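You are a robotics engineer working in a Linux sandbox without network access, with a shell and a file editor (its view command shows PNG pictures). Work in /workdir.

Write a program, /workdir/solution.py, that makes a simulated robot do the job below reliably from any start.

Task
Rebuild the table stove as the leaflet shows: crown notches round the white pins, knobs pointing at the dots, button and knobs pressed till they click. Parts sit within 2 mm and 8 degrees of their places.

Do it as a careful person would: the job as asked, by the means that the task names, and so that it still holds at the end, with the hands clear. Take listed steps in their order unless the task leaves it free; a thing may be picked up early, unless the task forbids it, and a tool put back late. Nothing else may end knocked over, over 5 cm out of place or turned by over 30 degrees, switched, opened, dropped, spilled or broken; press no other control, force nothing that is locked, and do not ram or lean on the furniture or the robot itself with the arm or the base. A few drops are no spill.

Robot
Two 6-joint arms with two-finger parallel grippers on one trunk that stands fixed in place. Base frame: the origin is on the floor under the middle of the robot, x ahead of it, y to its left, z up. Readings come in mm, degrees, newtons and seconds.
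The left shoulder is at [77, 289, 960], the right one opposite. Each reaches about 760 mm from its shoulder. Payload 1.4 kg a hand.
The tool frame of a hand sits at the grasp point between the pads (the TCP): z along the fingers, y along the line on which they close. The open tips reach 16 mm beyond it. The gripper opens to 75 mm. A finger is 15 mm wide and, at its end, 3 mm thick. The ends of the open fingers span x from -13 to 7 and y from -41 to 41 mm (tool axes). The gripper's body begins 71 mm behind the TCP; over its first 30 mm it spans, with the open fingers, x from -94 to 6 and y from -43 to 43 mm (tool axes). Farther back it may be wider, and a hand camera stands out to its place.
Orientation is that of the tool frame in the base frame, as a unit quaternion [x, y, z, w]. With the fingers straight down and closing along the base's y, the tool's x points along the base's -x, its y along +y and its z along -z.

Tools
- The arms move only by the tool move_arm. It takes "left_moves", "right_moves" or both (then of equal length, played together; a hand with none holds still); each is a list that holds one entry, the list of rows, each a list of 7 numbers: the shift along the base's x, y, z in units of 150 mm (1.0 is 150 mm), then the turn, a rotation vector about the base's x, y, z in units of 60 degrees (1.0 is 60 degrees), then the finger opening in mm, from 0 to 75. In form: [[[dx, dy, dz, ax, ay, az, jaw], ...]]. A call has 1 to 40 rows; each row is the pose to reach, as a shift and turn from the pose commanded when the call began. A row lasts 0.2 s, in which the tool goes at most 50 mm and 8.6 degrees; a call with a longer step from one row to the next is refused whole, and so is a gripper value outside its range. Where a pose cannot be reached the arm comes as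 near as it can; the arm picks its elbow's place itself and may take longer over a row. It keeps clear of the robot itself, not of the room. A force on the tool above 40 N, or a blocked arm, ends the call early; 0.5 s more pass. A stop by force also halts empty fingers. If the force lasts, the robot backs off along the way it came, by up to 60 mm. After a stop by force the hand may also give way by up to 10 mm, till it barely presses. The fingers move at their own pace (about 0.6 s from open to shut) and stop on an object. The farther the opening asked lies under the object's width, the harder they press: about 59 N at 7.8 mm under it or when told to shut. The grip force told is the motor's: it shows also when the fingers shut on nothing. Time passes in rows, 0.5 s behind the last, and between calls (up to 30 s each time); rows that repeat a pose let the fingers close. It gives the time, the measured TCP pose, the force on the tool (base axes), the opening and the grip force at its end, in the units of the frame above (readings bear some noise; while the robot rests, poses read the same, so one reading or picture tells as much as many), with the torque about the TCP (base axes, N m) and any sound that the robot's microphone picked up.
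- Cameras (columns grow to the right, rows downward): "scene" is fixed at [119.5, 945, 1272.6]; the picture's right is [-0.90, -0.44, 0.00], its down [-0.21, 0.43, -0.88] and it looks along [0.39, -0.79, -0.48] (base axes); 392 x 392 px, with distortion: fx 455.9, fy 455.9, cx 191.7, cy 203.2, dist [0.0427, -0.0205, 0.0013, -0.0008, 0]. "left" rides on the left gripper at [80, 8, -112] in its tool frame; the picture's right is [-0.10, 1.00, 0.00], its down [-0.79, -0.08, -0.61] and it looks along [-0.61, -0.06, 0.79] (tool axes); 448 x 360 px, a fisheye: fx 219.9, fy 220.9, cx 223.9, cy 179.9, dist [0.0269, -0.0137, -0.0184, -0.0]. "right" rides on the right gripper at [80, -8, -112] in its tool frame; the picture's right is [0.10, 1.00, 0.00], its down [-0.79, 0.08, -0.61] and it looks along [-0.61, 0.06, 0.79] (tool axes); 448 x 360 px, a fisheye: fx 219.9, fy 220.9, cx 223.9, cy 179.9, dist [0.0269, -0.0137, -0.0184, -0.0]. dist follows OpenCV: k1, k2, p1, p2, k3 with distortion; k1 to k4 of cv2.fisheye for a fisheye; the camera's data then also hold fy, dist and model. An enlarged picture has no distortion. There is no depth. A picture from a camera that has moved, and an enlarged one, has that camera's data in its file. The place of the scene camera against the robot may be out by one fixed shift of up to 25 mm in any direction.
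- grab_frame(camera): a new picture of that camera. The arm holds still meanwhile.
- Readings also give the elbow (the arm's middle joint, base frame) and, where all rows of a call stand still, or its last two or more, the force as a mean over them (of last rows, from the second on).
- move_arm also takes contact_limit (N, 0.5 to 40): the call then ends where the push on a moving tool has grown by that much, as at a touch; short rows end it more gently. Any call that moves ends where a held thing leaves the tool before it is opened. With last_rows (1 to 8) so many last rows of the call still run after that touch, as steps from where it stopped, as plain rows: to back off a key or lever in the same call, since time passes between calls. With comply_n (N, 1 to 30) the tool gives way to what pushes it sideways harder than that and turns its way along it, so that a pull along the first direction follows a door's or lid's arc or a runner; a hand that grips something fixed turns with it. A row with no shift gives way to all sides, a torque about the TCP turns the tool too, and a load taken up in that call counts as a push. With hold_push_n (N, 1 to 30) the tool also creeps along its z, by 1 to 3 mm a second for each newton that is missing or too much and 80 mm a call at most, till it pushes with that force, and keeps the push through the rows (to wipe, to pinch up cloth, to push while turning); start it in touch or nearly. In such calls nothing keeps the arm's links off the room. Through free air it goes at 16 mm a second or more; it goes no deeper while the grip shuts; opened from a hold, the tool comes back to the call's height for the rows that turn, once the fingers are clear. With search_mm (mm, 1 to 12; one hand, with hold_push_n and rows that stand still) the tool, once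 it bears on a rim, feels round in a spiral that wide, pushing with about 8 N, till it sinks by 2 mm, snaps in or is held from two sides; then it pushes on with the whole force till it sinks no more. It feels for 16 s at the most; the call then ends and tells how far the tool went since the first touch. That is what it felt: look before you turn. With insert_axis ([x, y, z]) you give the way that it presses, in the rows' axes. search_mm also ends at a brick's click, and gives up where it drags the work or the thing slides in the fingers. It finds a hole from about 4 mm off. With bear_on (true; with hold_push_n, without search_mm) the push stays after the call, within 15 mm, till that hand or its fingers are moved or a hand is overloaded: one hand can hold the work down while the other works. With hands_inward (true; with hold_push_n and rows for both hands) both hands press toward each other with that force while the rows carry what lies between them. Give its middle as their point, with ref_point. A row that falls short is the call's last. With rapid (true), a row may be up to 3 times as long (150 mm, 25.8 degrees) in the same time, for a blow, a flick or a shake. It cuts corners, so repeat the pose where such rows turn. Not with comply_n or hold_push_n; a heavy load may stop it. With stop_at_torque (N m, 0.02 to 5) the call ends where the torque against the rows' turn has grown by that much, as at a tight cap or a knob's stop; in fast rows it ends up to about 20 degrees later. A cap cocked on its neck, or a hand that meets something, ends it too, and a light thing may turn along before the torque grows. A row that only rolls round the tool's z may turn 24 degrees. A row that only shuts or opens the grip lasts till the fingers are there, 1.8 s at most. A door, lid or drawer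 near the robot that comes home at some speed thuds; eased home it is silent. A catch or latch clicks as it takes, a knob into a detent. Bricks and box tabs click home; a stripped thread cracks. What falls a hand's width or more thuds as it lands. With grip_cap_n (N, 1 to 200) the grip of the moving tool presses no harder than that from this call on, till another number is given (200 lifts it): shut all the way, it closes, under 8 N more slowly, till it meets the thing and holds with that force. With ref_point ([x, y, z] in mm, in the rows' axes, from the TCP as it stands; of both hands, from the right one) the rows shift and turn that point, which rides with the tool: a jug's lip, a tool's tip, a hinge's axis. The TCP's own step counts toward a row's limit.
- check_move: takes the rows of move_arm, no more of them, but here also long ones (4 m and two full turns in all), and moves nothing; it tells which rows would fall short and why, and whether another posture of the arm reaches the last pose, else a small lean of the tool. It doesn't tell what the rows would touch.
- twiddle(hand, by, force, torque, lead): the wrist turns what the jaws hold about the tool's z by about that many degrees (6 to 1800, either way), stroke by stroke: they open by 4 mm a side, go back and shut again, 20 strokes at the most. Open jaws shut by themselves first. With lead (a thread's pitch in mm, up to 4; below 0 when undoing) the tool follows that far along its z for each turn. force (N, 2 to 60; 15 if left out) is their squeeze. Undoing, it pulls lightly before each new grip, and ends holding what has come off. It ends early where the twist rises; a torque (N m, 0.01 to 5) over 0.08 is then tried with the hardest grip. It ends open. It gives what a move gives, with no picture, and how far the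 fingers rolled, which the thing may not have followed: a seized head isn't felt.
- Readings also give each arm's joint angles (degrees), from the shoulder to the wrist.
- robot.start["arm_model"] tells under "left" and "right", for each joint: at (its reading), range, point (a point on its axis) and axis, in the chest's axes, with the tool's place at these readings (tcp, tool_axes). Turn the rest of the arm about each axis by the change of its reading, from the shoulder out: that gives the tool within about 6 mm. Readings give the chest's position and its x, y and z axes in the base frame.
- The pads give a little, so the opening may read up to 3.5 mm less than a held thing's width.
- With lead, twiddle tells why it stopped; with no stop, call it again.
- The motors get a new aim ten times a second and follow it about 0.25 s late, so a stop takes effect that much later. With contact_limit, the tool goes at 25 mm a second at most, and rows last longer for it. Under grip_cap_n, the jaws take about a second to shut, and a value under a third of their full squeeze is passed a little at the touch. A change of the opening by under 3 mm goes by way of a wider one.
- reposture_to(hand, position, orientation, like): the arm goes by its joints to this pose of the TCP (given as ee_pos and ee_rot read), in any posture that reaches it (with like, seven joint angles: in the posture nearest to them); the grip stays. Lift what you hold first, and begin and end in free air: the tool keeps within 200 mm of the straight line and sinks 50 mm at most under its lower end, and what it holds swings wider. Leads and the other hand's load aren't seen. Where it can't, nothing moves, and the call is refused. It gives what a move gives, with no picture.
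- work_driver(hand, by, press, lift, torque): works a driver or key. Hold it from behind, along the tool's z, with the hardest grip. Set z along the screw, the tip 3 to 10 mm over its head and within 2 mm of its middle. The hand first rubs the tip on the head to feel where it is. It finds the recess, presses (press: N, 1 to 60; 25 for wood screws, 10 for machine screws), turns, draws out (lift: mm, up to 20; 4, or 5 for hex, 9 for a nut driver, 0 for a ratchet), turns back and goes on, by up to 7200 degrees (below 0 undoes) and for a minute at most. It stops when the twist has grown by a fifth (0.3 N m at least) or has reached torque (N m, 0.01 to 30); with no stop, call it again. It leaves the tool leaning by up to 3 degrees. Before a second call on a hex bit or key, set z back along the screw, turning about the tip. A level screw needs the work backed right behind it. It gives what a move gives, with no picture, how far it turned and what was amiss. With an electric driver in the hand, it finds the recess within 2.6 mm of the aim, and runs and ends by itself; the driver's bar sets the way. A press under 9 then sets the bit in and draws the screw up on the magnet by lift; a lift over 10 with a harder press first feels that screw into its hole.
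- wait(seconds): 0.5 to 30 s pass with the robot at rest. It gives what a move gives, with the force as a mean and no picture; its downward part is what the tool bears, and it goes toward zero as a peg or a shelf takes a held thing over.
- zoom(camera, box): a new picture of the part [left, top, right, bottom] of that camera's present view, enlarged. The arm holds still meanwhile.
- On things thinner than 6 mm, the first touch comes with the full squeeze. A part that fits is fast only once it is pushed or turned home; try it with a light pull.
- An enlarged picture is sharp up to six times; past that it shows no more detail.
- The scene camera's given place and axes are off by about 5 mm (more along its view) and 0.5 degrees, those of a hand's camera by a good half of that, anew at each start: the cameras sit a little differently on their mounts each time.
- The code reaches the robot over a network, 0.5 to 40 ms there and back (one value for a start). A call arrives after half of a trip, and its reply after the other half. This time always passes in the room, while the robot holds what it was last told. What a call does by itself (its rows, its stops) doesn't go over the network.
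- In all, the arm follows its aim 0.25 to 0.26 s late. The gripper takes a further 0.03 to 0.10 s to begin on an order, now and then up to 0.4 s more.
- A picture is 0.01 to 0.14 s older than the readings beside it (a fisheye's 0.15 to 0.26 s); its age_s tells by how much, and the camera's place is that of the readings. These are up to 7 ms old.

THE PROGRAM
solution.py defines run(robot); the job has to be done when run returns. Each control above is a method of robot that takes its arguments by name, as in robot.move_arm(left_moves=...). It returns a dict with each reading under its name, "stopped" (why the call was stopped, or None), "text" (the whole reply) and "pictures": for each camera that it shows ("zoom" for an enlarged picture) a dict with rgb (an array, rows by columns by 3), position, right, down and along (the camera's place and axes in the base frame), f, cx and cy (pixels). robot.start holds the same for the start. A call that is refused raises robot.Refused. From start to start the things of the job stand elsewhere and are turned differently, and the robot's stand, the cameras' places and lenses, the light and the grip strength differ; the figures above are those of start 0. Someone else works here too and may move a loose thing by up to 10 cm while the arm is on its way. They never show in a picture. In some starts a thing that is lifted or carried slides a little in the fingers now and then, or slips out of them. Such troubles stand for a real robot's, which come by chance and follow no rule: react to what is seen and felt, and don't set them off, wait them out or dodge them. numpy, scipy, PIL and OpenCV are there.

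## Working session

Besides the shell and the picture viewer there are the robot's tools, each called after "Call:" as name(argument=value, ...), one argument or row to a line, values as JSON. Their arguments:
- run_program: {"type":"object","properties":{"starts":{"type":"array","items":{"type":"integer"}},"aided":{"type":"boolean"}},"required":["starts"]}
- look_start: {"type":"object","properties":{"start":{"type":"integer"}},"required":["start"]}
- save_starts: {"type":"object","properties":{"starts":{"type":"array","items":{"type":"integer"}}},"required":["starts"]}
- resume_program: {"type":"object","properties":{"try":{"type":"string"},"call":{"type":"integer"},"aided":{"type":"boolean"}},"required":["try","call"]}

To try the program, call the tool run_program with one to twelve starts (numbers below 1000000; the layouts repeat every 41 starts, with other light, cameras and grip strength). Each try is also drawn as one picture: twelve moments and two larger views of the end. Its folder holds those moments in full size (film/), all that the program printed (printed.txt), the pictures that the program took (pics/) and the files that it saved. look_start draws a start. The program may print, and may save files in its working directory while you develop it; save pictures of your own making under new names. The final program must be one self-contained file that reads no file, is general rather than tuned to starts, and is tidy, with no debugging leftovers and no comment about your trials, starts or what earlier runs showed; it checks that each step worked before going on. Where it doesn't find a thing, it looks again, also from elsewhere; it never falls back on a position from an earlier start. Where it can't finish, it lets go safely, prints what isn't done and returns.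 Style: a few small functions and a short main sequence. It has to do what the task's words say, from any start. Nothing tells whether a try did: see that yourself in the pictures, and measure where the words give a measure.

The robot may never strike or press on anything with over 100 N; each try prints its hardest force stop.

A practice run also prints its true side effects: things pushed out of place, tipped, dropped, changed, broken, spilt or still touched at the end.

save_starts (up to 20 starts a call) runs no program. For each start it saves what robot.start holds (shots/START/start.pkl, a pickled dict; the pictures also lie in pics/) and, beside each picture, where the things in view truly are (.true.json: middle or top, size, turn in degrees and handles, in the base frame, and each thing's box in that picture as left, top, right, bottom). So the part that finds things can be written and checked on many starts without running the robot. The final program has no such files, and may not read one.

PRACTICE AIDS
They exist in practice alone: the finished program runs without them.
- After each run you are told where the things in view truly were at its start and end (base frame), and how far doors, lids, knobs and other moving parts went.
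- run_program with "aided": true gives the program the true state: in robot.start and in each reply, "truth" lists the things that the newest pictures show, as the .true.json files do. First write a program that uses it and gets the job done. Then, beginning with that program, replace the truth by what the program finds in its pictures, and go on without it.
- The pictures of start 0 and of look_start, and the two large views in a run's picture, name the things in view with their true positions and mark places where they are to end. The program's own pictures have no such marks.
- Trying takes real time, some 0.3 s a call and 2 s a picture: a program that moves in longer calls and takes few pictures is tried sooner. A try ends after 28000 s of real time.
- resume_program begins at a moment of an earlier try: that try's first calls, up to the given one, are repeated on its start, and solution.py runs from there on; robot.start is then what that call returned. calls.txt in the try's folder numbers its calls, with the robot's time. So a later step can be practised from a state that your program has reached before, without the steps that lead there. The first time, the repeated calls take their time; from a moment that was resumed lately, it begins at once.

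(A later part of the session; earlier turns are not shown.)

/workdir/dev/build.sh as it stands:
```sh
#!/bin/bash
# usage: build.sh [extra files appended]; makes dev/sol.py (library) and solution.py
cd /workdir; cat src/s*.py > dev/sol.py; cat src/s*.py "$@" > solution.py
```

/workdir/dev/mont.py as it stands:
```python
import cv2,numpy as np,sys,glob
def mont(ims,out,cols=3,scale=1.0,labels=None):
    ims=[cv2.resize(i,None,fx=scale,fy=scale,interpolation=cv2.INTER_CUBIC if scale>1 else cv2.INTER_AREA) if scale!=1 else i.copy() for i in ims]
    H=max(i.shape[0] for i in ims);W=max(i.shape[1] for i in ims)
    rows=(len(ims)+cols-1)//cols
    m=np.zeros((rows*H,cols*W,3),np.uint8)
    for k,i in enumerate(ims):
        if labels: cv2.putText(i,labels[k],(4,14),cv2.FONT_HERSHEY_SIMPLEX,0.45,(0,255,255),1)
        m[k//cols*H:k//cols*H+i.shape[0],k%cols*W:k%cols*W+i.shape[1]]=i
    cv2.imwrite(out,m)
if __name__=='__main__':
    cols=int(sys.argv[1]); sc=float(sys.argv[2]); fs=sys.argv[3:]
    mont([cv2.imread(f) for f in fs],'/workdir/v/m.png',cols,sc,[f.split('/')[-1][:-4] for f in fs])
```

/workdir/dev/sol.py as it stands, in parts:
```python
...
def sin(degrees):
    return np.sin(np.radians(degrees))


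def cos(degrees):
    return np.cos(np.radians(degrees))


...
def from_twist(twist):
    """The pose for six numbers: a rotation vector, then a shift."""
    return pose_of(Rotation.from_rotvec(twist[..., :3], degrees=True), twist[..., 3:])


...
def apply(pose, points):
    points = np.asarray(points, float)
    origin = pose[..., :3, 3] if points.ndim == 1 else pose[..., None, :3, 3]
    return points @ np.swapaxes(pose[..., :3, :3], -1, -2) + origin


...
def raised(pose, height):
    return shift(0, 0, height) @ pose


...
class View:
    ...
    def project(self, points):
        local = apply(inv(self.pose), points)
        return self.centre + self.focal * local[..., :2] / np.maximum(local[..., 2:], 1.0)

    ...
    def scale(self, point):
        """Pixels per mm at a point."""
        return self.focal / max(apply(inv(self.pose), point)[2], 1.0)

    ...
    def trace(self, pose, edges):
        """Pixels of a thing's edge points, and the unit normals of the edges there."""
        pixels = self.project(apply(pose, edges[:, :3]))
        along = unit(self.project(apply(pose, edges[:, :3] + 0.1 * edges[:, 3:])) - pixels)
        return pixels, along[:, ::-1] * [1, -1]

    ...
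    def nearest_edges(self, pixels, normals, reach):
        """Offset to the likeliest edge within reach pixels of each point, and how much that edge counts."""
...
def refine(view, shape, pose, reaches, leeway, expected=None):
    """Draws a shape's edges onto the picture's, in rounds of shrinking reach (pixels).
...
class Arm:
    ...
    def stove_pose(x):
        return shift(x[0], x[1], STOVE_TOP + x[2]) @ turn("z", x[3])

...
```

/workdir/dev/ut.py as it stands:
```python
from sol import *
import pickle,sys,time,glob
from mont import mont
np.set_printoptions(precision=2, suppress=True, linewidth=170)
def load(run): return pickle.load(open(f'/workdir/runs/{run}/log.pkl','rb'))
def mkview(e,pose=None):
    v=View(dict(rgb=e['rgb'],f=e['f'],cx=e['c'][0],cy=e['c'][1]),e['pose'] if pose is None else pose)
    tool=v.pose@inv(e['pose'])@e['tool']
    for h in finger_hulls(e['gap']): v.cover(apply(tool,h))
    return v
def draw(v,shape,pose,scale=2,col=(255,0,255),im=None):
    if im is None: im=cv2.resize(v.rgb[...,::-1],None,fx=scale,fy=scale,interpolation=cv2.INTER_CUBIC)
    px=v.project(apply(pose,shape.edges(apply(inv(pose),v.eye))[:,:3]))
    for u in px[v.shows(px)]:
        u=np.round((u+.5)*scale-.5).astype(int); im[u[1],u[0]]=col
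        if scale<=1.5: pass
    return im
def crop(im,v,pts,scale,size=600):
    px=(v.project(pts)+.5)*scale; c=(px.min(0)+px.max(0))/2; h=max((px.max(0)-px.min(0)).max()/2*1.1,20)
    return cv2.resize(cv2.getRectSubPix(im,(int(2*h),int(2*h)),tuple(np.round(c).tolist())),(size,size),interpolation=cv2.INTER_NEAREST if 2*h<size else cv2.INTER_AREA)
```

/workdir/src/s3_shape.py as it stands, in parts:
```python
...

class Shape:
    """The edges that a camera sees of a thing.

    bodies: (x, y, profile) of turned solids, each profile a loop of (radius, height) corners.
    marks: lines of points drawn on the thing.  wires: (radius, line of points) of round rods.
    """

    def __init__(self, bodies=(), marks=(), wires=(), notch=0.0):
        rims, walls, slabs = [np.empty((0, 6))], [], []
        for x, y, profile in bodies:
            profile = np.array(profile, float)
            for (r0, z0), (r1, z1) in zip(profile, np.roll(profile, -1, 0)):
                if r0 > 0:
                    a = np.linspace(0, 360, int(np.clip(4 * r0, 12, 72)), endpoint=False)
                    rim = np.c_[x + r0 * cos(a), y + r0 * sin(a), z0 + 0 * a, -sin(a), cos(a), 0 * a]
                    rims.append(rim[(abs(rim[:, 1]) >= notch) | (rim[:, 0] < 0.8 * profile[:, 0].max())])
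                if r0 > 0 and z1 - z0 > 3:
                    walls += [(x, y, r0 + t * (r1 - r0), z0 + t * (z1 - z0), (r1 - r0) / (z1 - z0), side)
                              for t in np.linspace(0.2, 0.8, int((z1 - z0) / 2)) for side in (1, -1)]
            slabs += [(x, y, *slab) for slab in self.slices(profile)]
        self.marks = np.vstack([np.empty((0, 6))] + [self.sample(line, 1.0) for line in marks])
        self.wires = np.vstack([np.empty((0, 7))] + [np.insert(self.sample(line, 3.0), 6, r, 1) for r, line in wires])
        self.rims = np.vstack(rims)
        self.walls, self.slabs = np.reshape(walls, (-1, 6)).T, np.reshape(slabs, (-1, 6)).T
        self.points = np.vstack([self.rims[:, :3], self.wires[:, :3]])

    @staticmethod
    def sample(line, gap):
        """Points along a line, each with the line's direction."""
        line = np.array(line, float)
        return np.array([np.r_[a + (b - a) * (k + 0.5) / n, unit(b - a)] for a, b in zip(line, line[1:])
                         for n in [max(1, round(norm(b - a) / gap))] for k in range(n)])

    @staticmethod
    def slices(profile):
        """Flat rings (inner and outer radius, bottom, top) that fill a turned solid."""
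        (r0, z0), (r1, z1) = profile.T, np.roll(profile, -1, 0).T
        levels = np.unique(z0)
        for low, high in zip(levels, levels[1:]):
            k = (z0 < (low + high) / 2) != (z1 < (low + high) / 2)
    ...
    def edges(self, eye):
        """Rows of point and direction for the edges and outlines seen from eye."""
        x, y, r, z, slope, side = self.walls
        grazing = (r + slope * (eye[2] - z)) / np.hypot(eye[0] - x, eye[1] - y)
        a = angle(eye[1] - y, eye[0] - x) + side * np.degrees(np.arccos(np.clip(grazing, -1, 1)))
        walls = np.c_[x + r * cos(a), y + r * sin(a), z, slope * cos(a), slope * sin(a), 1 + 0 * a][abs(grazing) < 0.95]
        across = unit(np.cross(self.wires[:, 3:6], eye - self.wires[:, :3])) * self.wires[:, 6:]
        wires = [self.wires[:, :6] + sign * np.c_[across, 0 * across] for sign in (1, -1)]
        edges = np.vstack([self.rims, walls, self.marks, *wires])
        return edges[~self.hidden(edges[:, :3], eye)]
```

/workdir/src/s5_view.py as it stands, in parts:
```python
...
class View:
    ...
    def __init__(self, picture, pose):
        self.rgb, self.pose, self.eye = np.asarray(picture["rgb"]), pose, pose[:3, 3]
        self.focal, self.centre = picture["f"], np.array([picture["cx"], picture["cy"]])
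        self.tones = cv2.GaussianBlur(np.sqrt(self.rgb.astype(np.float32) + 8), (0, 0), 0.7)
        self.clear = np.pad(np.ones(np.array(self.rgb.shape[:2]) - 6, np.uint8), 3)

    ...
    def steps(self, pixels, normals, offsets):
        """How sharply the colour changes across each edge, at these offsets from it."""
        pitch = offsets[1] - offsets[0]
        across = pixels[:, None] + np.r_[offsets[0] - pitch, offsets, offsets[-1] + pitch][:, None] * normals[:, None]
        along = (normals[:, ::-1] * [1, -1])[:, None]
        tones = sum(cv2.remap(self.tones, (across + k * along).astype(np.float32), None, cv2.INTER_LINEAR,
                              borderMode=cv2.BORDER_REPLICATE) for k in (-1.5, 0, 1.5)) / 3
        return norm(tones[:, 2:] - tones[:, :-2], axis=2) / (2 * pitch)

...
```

View /workdir/v/m.png

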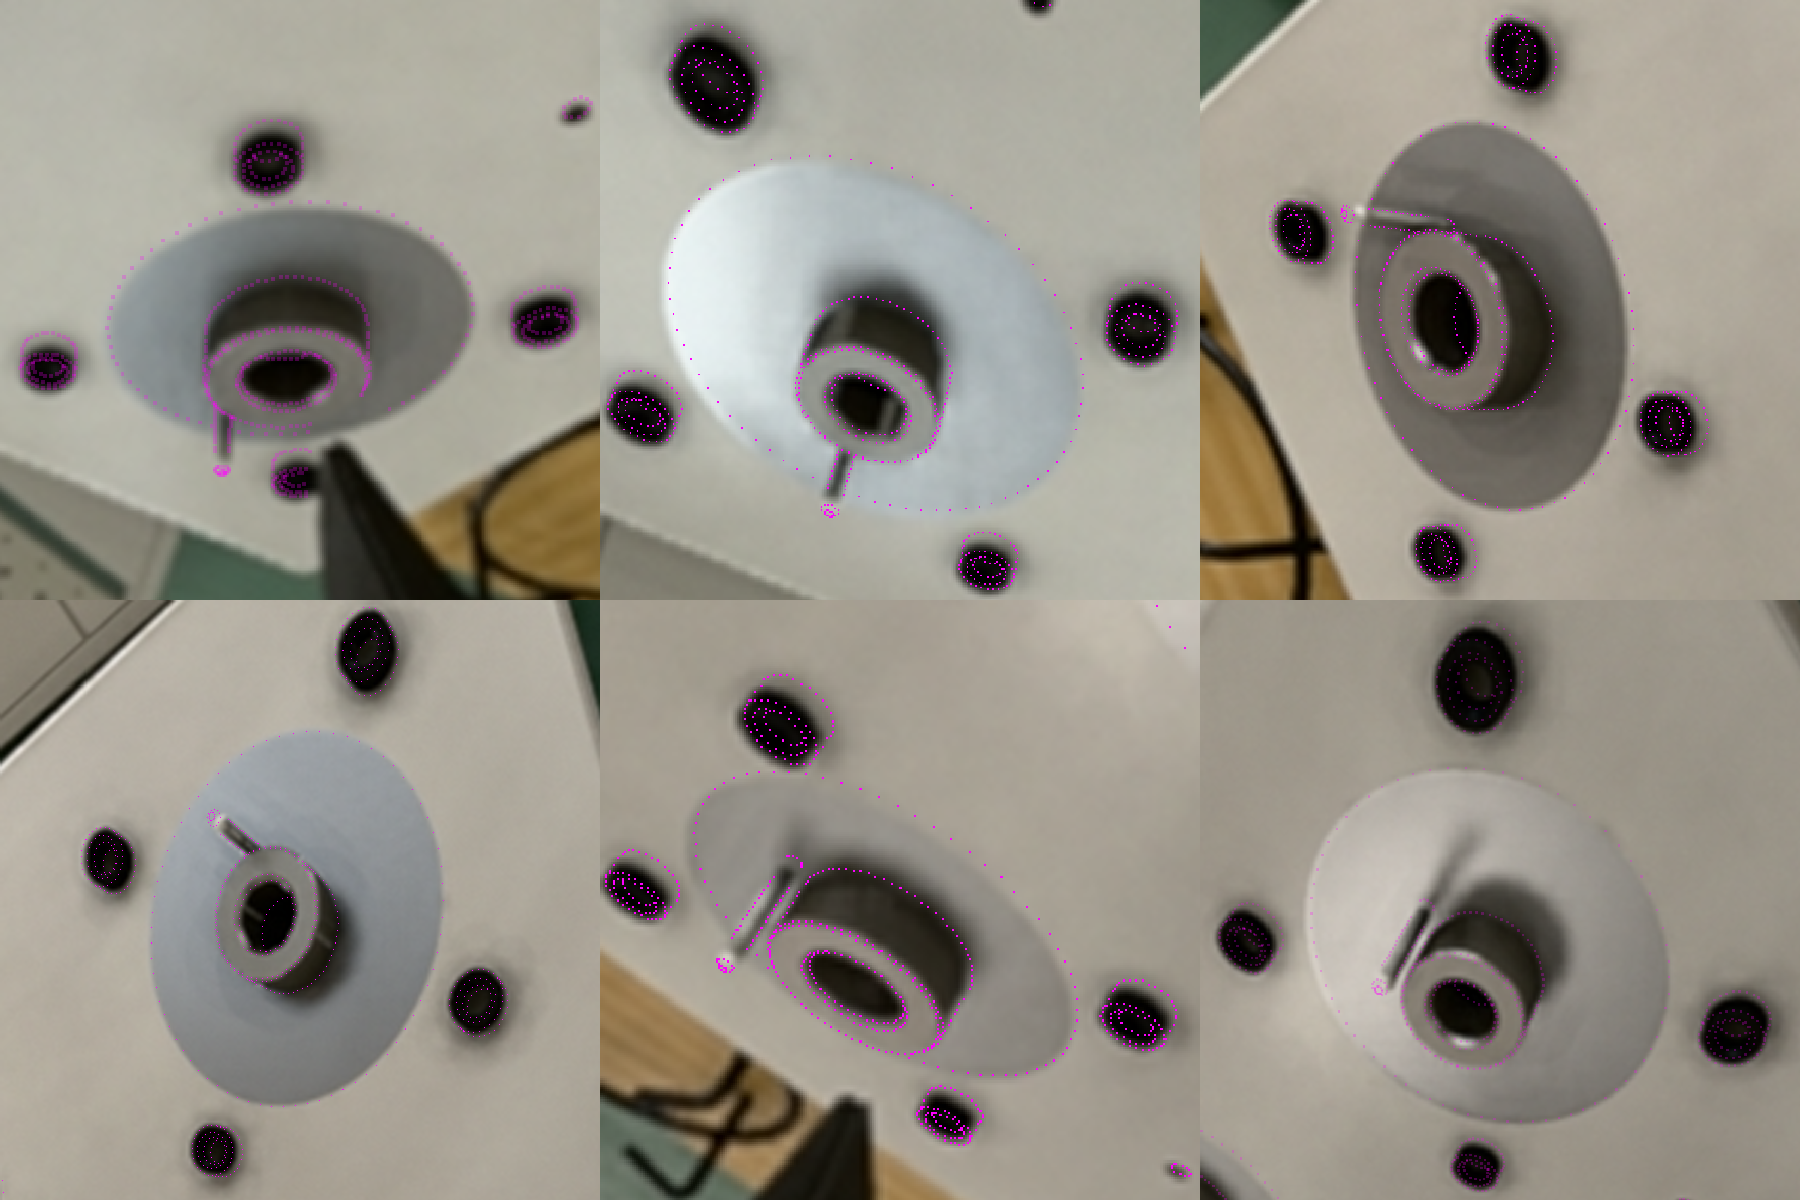

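```bash
cd /workdir/src; python3 - <<'EOF'
s=open('s3_shape.py').read()
old=s[s.index('class Shape'):s.index('    @staticmethod\n    def sample')]
new='''class Shape:
    """The edges that a camera sees of a thing.

    bodies: (x, y, profile) of turned solids. A profile is a loop of corners (radius, height), from the bottom outward;
    a corner with a third entry is too soft or dark to show unless it forms the outline.
    marks: lines of points drawn on the thing.  wires: (radius, line of points) of round rods.
    notch: half the width of a cut in the rim on the x axis.
    """

    def __init__(self, bodies=(), marks=(), wires=(), notch=0.0):
        rims, walls, slabs = [np.empty((0, 13))], [], []
        for x, y, corners in bodies:
            profile = np.array([corner[:2] for corner in corners], float)
            sides = np.roll(profile, -1, 0) - profile
            for k, ((r, z), (dr, dz)) in enumerate(zip(profile, sides)):
                if r > 0:
                    a = np.linspace(0, 360, int(np.clip(4 * r, 12, 72)), endpoint=False)
                    faces = [np.c_[up * cos(a), up * sin(a), 0 * a - out] for out, up in (sides[k - 1], sides[k])]
                    rim = np.c_[x + r * cos(a), y + r * sin(a), z + 0 * a, -sin(a), cos(a), 0 * a, faces[0], faces[1],
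                                0 * a + (len(corners[k]) == 2)]
                    rims.append(rim[(abs(rim[:, 1]) >= notch) | (rim[:, 0] < 0.8 * profile[:, 0].max())])
                if r > 0 and dz > 3:
                    walls += [(x, y, r + t * dr, z + t * dz, dr / dz, side)
                              for t in np.linspace(0.2, 0.8, int(dz / 2)) for side in (1, -1)]
            slabs += [(x, y, *slab) for slab in self.slices(profile)]
        self.marks = np.vstack([np.empty((0, 6))] + [self.sample(line, 1.0) for line in marks])
        self.wires = np.vstack([np.empty((0, 7))] + [np.insert(self.sample(line, 3.0), 6, r, 1) for r, line in wires])
        self.rims = np.vstack(rims)
        self.walls, self.slabs = np.reshape(walls, (-1, 6)).T, np.reshape(slabs, (-1, 6)).T
        self.points = np.vstack([self.rims[:, :3], self.wires[:, :3]])

'''
s=s.replace(old,new)
s=s.replace('''        edges = np.vstack([self.rims, walls, self.marks, *wires])
''','''        before, after = (((eye - self.rims[:, :3]) * self.rims[:, k:k + 3]).sum(1) > 0 for k in (6, 9))
        rims = self.rims[np.where(self.rims[:, 12], before | after, before != after), :6]
        edges = np.vstack([rims, walls, self.marks, *wires])
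''')
open('s3_shape.py','w').write(s)
EOF
../dev/build.sh; cd ../dev
cat > old_views.py <<'EOF'
import pickle, numpy as np, geo, cal1
out=[]
for run,st,yaw in [('004_start8',(394,135),4),('008_start1',(436,181),1),('008_start27',(429,181),2)]:
    L=[e for e in pickle.load(open(f'/workdir/runs/{run}/log.pkl','rb')) if e[0]=='pic' and e[1]=='left']
    S0=geo.T(geo.rz(yaw),[st[0]+16,st[1],797])
    for e in L:
        if e[2] is not None: continue
        try: r=cal1.stove_pose(geo.Cam(e[3]),S0)
        except Exception: r=None
        if r is None: continue
        for z in L:
            if z[2] is not None and np.linalg.norm(z[4]-e[4])<1.5:
                P=z[3]; cam=geo.Cam(P).T; out.append(dict(rgb=P['rgb'],f=P['f'],c=np.array([P['cx'],P['cy']]),pose=cam,tool=geo.T(z[5],z[4]),gap=75,stove=(r[0],None,1)))
pickle.dump(out,open('oldv.pkl','wb')); print(len(out))
EOF
time python3 old_views.py
cat > dimfit.py <<'EOF'
from ut import *
from scipy.spatial import cKDTree
def dimstep(make,p,data,fixed=(),reach=2,lam=2,poseprior=.02):
    keys=[k for k in p if k not in fixed]; sh=make(p); alt=[make({**p,k:p[k]+0.02}) for k in keys]; A=[];b=[]
    for m,(v,P) in enumerate(data):
        eye=apply(inv(P),v.eye); E=sh.edges(eye); px,n=v.trace(P,E); off,w=v.nearest_edges(px,n,reach)
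        G=np.stack([((v.project(apply(P,E[:,:3]+.01*a))-px)*n).sum(1)/.01 for a in np.eye(3)],1)
        M=np.zeros((len(E),len(keys)+6*len(data))); M[:,len(keys)+6*m:len(keys)+6*m+6]=np.c_[np.radians(np.cross(E[:,:3],G)),G]
        for q,s2 in enumerate(alt):
            E2=s2.edges(eye); d,i=cKDTree(E2[:,:3]).query(E[:,:3]); M[:,q]=np.where(d<.06,(G*(E2[i,:3]-E[:,:3])).sum(1)/.02,0)
        w=np.sqrt(w/(1+(off/(.3*reach))**2)); A.append(M*w[:,None]); b.append(off*w)
    A=np.vstack(A);b=np.concatenate(b); x=np.linalg.solve(A.T@A+np.diag(np.r_[np.ones(len(keys))*lam,np.ones(6*len(data))*poseprior]),A.T@b)
    p={**p,**{k:p[k]+x[q] for q,k in enumerate(keys)}}
    return p,[(v,P@from_twist(x[len(keys)+6*m:len(keys)+6*m+6])) for m,(v,P) in enumerate(data)]
def show(p): print({k:round(float(v),2) for k,v in p.items()})
EOF
cat > t4.py <<'EOF'
from dimfit import *
P0=dict(a=45.25,by=88,sr=7.49,sh=6.01,dr=47,dh=0.4,bh=16.01,LR=21.01,SR=16.01,Lb=11.4,Sb=8.4,ch=1.2,oc=.6,pl=25.5,ps=20.5,pr=1.9,ph=30.5,kx=-115,kr=3.01,kh=12.1,dx=-91,dot=2.6,bx=-115,bhh=10.1)
def make(p):
    g=type('o',(),p); bodies=[(x*g.a,s*g.by+y*g.a,[(0,0),(g.sr,0),(g.sr,g.sh,0),(0,g.sh)]) for s in (1,-1) for x in (1,-1) for y in (1,-1)]
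    pg=lambda r,h,c:[(0,0),(r,0),(r,h-c,0),(r-c,h,0),(0,h)]
    for y,R,bo,pin in ((g.by,g.LR,g.Lb,g.pl),(-g.by,g.SR,g.Sb,g.ps)):
        bodies+=[(0,y,[(0,-1),(g.dr,g.dh),(0,g.dh)]),(pin,y,pg(g.pr,g.ph,1)),(g.kx,y,pg(g.kr,g.kh,1.2)),
          (0,y,[(0,g.dh),(R,g.dh),(R,g.bh-g.oc),(R-g.oc,g.bh),(bo+g.ch,g.bh),(bo,g.bh-g.ch),(bo,1,0),(0,1)]),(g.dx,y,[(0,-1),(g.dot,.1),(0,.1)])]
    return Shape(bodies+[(g.bx,0,pg(g.kr,g.bhh,1.2))])
if __name__=='__main__':
    p=dict(P0); sh=make(p); data=[]
    old=pickle.load(open('oldv.pkl','rb'))
    for e in old+[e for r in ('011_start26','011_start19') for e in load(r) if e['kind']=='look' and 'stove' in e][::2]:
        if e['stove'][2]!=1: continue
        v=mkview(e); P=v.pose@e['stove'][0]; k=v.scale(P[:3,3]); far=e['stove'][1] is not None
        fs=[refine(v,sh,raised(P,dz),(4,3,2,2,2) if far else (14,10,8,6,4,3,3,2),(3,3,3,9,9,9) if far else (.5,.5,.5,3,3,3)) for dz in ((0,) if far else (0,-1.5,1.5))]
        f=max(fs,key=lambda f:f.score); data.append((v,f.pose)); print(round(f.score,2),end=' ')
    for it in range(8):
        p,data=dimstep(make,p,data,('by',),[5,4,3,3,2,2,2,2][it],poseprior=.3)
        if it in (3,7): show(p)
    sh=make(p); print([round(refine(v,sh,P,(2,2),(1,)*6).score,2) for v,P in data])
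    mont([draw(v,sh,P,1) for v,P in data[1:16]],'/workdir/v/m.png',4,1)
EOF
time python3 t4.py
```

```text
17
0.59 0.59 0.64 0.55 0.61 0.57 0.44 0.56 0.68 0.53 0.68 0.43 0.55 0.59 0.46 0.63 0.46 0.59 0.49 0.5 0.47 0.52 0.55 0.54 0.68 0.59 0.58 0.66 0.56 0.54 0.54 {'a': 44.92, 'by': 88.0, 'sr': 7.15, 'sh': 3.62, 'dr': 46.82, 'dh': -1.29, 'bh': 13.51, 'LR': 20.92, 'SR': 15.85, 'Lb': 11.36, 'Sb': 8.33, 'ch': 1.19, 'oc': 0.49, 'pl': 24.79, 'ps': 19.71, 'pr': 1.85, 'ph': 26.57, 'kx': -115.04, 'kr': 2.76, 'kh': 10.11, 'dx': -90.33, 'dot': 2.63, 'bx': -114.77, 'bhh': 9.82}
{'a': 44.94, 'by': 88.0, 'sr': 7.06, 'sh': 3.53, 'dr': 46.84, 'dh': -1.07, 'bh': 13.46, 'LR': 20.89, 'SR': 15.85, 'Lb': 11.36, 'Sb': 8.34, 'ch': 1.2, 'oc': 0.5, 'pl': 24.76, 'ps': 19.73, 'pr': 1.85, 'ph': 26.52, 'kx': -115.03, 'kr': 2.74, 'kh': 9.96, 'dx': -90.34, 'dot': 2.51, 'bx': -114.74, 'bhh': 10.34}
[np.float64(0.74), np.float64(0.67), np.float64(0.59), np.float64(0.62), np.float64(0.54), np.float64(0.72), np.float64(0.43), np.float64(0.7), np.float64(0.74), np.float64(0.64), np.float64(0.77), np.float64(0.71), np.float64(0.71), np.float64(0.64), np.float64(0.61), np.float64(0.69), np.float64(0.59), np.float64(0.69), np.float64(0.69), np.float64(0.66), np.float64(0.63), np.float64(0.66), np.float64(0.72), np.float64(0.69), np.float64(0.76), np.float64(0.76), np.float64(0.73), np.float64(0.79), np.float64(0.63), np.float64(0.71), np.float64(0.67)]
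real	0m10.166s
user	0m8.668s
sys	0m1.125s

real	0m50.569s
user	0m50.550s
sys	0m1.002s
```

View /workdir/v/m.png

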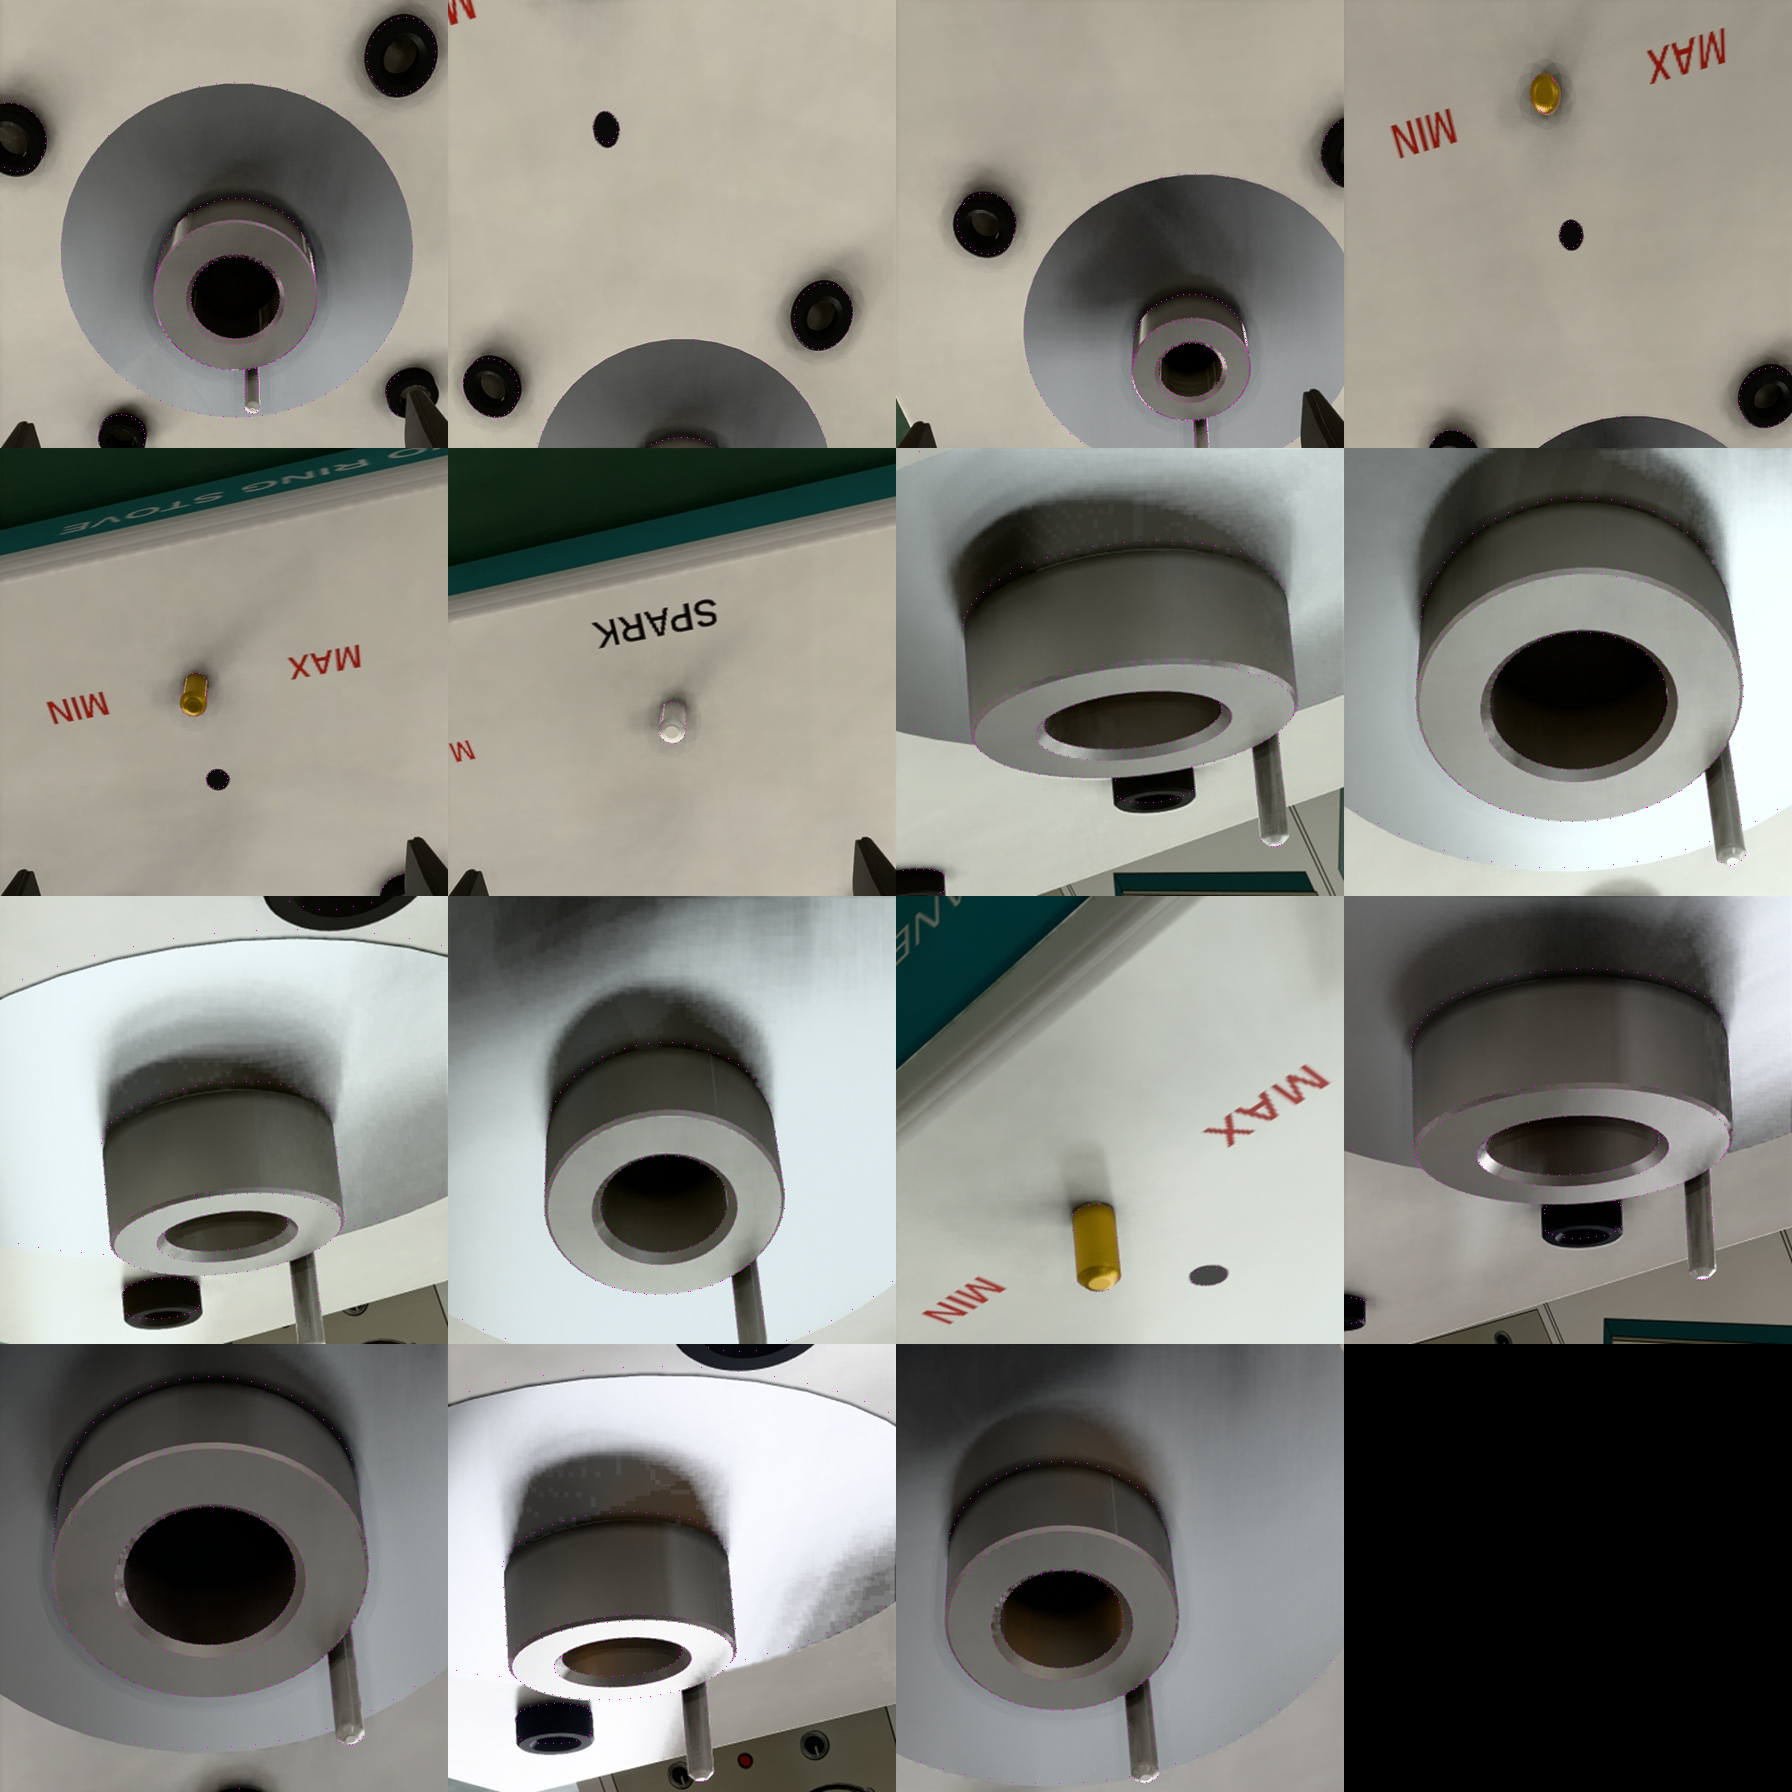

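```bash
cd /workdir/src; python3 - <<'EOF'
s=open('s5_view.py').read()
s=s.replace("cv2.GaussianBlur(np.sqrt(self.rgb.astype(np.float32) + 8), (0, 0), 0.7)","cv2.GaussianBlur(self.rgb.astype(np.float32), (0, 0), 0.7)")
s=s.replace("return norm(tones[:, 2:] - tones[:, :-2], axis=2) / (2 * pitch)","return norm((tones[:, 2:] - tones[:, :-2]) / np.sqrt(tones.mean(1, keepdims=True) + 8), axis=2) / (4 * pitch)")
open('s5_view.py','w').write(s)
EOF
../dev/build.sh; cd ../dev; sed -i 's/^P0=.*/P0=dict(a=45.25,by=88,sr=7.49,sh=6.01,dr=47,dh=0.4,bh=15.51,LR=21.01,SR=16.01,Lb=11.4,Sb=8.4,ch=1.2,oc=.6,pl=24.9,ps=19.9,pr=1.9,ph=28.6,kx=-115,kr=3.01,kh=12.1,dx=-90.5,dot=2.6,bx=-115,bhh=12.1)/; s/(0,-1.5,1.5)/(0,1.5,3)/' t4.py; sed -i 's/round(refine(v,sh,P,(2,2),(1,)\*6).score,2)/round(float(refine(v,sh,P,(2,2),(1,)*6).score),2)/; s/^    mont(.*/    mont([draw(v,sh,P,2)[::1] for v,P in [data[i] for i in (1,7,9,11,12,14)]],"\/workdir\/v\/m.png",3,.7); pickle.dump([P for v,P in data],open("poses.pkl","wb"))/' t4.py; sed -i 's/im\[u\[1\],u\[0\]\]=col/im[u[1]:u[1]+1+(scale>1.5),u[0]:u[0]+1+(scale>1.5)]=col/' ut.py; time python3 t4.py
```

```text
0.66 0.63 0.67 0.6 0.52 0.64 0.54 0.63 0.68 0.43 0.68 0.46 0.62 0.59 0.46 0.64 0.52 0.68 0.59 0.6 0.55 0.63 0.64 0.61 0.74 0.68 0.66 0.73 0.63 0.63 0.63 {'a': 44.95, 'by': 88.0, 'sr': 7.29, 'sh': 4.33, 'dr': 46.86, 'dh': -0.97, 'bh': 13.54, 'LR': 20.93, 'SR': 15.88, 'Lb': 11.4, 'Sb': 8.38, 'ch': 1.18, 'oc': 0.48, 'pl': 24.85, 'ps': 19.76, 'pr': 1.87, 'ph': 26.58, 'kx': -115.04, 'kr': 2.81, 'kh': 10.37, 'dx': -90.31, 'dot': 2.78, 'bx': -114.83, 'bhh': 10.65}
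{'a': 44.95, 'by': 88.0, 'sr': 7.25, 'sh': 4.17, 'dr': 46.87, 'dh': -0.76, 'bh': 13.5, 'LR': 20.92, 'SR': 15.86, 'Lb': 11.41, 'Sb': 8.38, 'ch': 1.19, 'oc': 0.49, 'pl': 24.85, 'ps': 19.73, 'pr': 1.88, 'ph': 26.55, 'kx': -115.03, 'kr': 2.81, 'kh': 10.31, 'dx': -90.34, 'dot': 2.74, 'bx': -114.81, 'bhh': 10.52}
[0.76, 0.69, 0.59, 0.65, 0.65, 0.77, 0.51, 0.73, 0.78, 0.47, 0.8, 0.77, 0.7, 0.7, 0.65, 0.75, 0.69, 0.75, 0.74, 0.72, 0.7, 0.73, 0.76, 0.74, 0.79, 0.81, 0.76, 0.81, 0.68, 0.76, 0.72]
real	0m58.502s
user	0m55.026s
sys	0m1.208s
```

View /workdir/v/m.png

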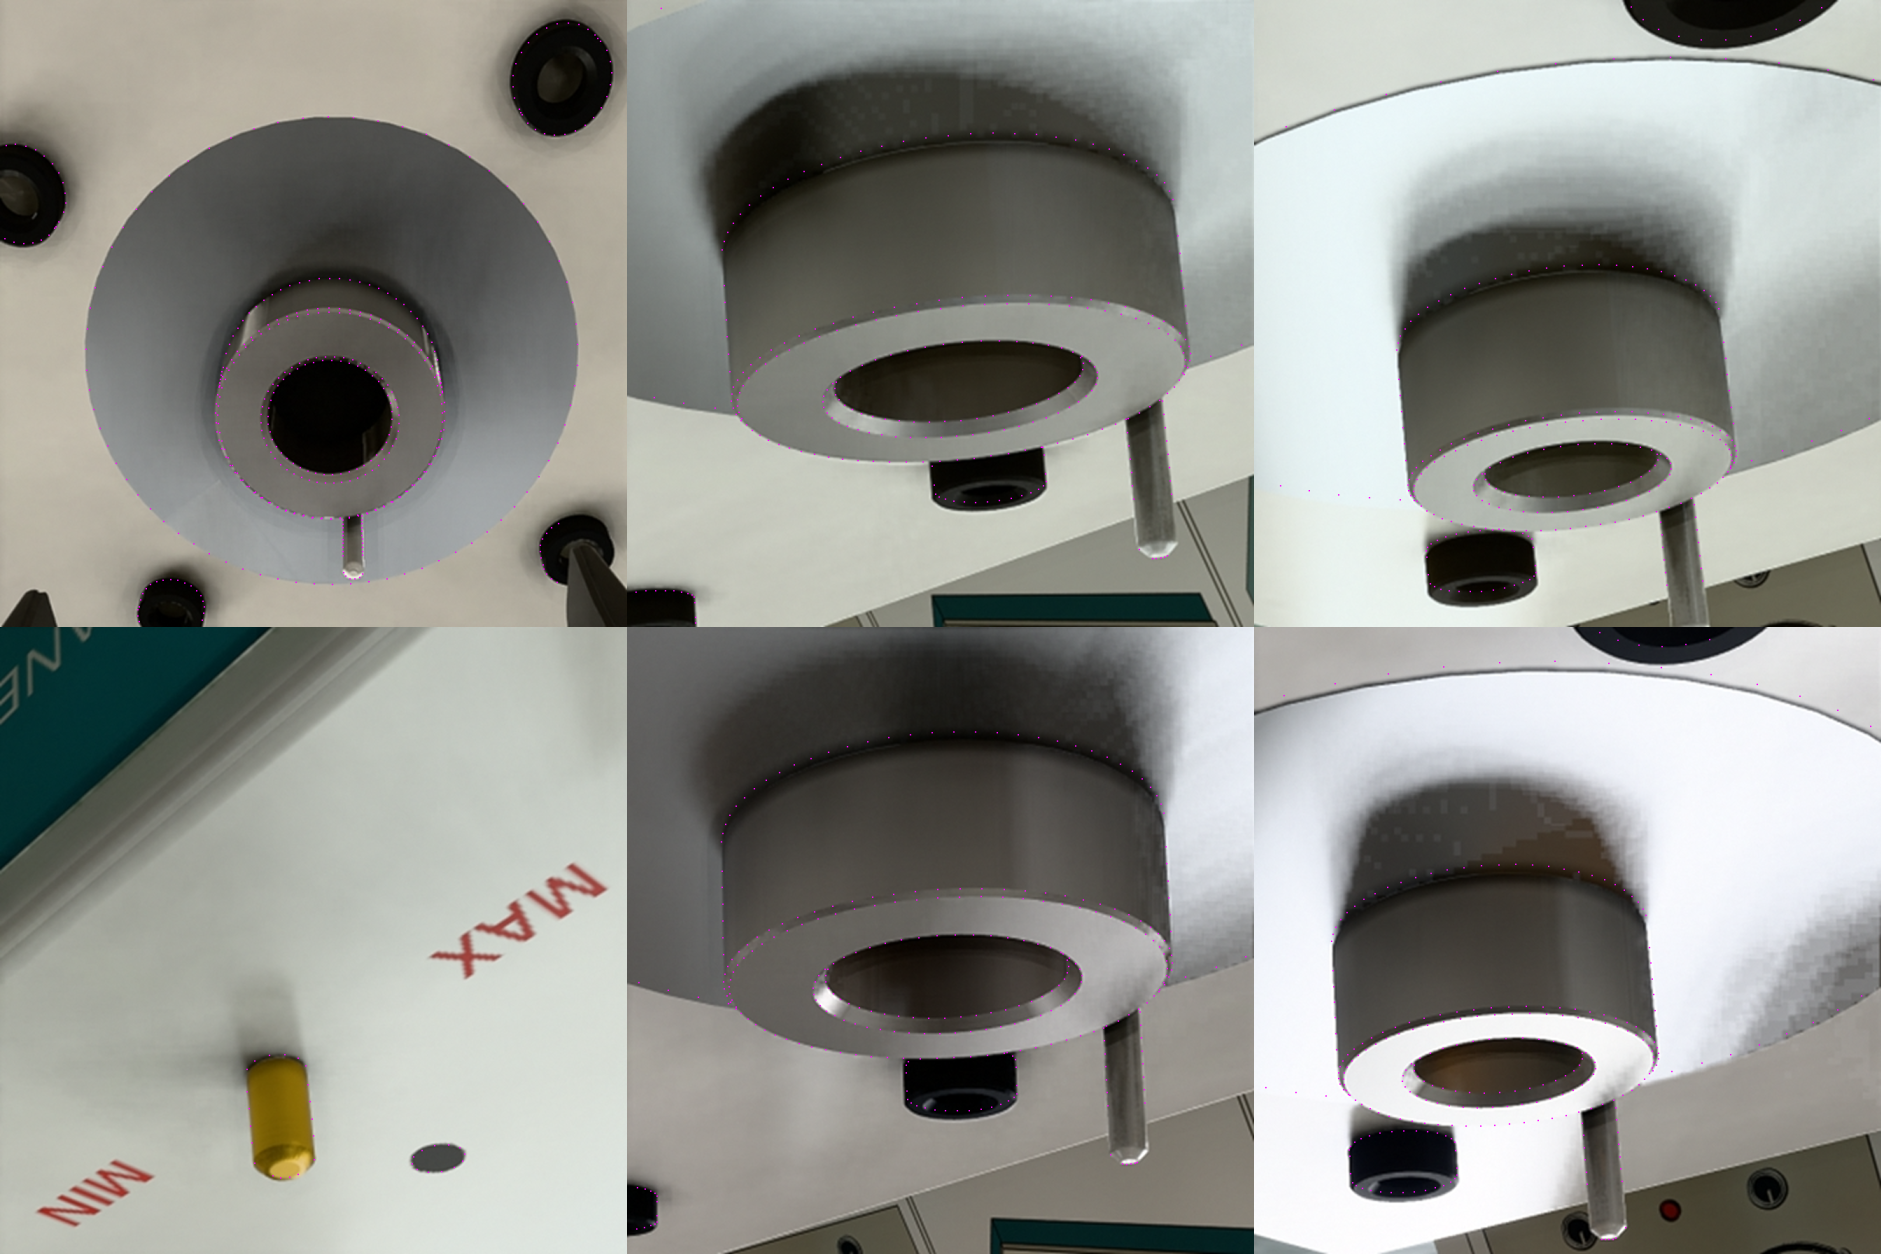

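```bash
cd /workdir/dev; cat > t5.py <<'EOF'
from t4 import *
p=dict(a=45,by=88,sr=7.4,sh=6.01,dr=46.9,dh=0.3,bh=14.3,LR=20.95,SR=15.95,Lb=11.4,Sb=8.4,ch=1.2,oc=.5,pl=25,ps=20,pr=1.9,ph=27.3,kx=-115,kr=2.9,kh=11.1,dx=-90.5,dot=2.6,bx=-115,bhh=11.1)
sh=make(p); data=[]; poses=pickle.load(open('poses.pkl','rb'))
es=[e for e in pickle.load(open('oldv.pkl','rb'))+[e for r in ('011_start26','011_start19') for e in load(r) if e['kind']=='look' and 'stove' in e][::2] if e['stove'][2]==1]
for e,P in list(zip(es,poses))[:17]:
    v=mkview(e); f=max([refine(v,sh,raised(P,dz)@from_twist(np.array([0,ry,0,0,0,0.])),(6,4,3,3,2),(1,1,1,3,3,3)) for dz in (-.8,-.3) for ry in (-.6,0,.6)],key=lambda f:f.score); data.append((v,f.pose))
for it in range(6):
    p,data=dimstep(make,p,data,('by','dh','a'),[5,4,3,3,2,2][it],poseprior=.3)
    if it in (2,5): show(p)
sh=make(p); print([round(float(refine(v,sh,P,(2,2),(1,)*6).score),2) for v,P in data])
mont([draw(v,sh,P,2)[::1] for v,P in [data[i] for i in (1,7,9,11,12,14)]],"/workdir/v/m.png",3,.6)
EOF
time python3 t5.py
```

```text
{'a': 45.0, 'by': 88.0, 'sr': 7.33, 'sh': 5.98, 'dr': 46.94, 'dh': 0.3, 'bh': 14.21, 'LR': 20.92, 'SR': 15.95, 'Lb': 11.42, 'Sb': 8.43, 'ch': 1.21, 'oc': 0.5, 'pl': 24.9, 'ps': 19.92, 'pr': 1.9, 'ph': 27.25, 'kx': -115.05, 'kr': 2.84, 'kh': 11.07, 'dx': -90.32, 'dot': 2.89, 'bx': -114.38, 'bhh': 11.09}
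{'a': 45.0, 'by': 88.0, 'sr': 7.33, 'sh': 5.98, 'dr': 46.94, 'dh': 0.3, 'bh': 14.2, 'LR': 20.92, 'SR': 15.95, 'Lb': 11.42, 'Sb': 8.43, 'ch': 1.21, 'oc': 0.5, 'pl': 24.9, 'ps': 19.91, 'pr': 1.9, 'ph': 27.23, 'kx': -115.05, 'kr': 2.84, 'kh': 11.07, 'dx': -90.32, 'dot': 2.89, 'bx': -114.39, 'bhh': 11.13}
[0.73, 0.78, 0.86, 0.73, 0.89, 0.85, 0.53, 0.78, 0.85, 0.76, 0.83, 0.9, 0.75, 0.73, 0.73, 0.77, 0.85]
real	0m28.079s
user	0m27.512s
sys	0m0.463s
```

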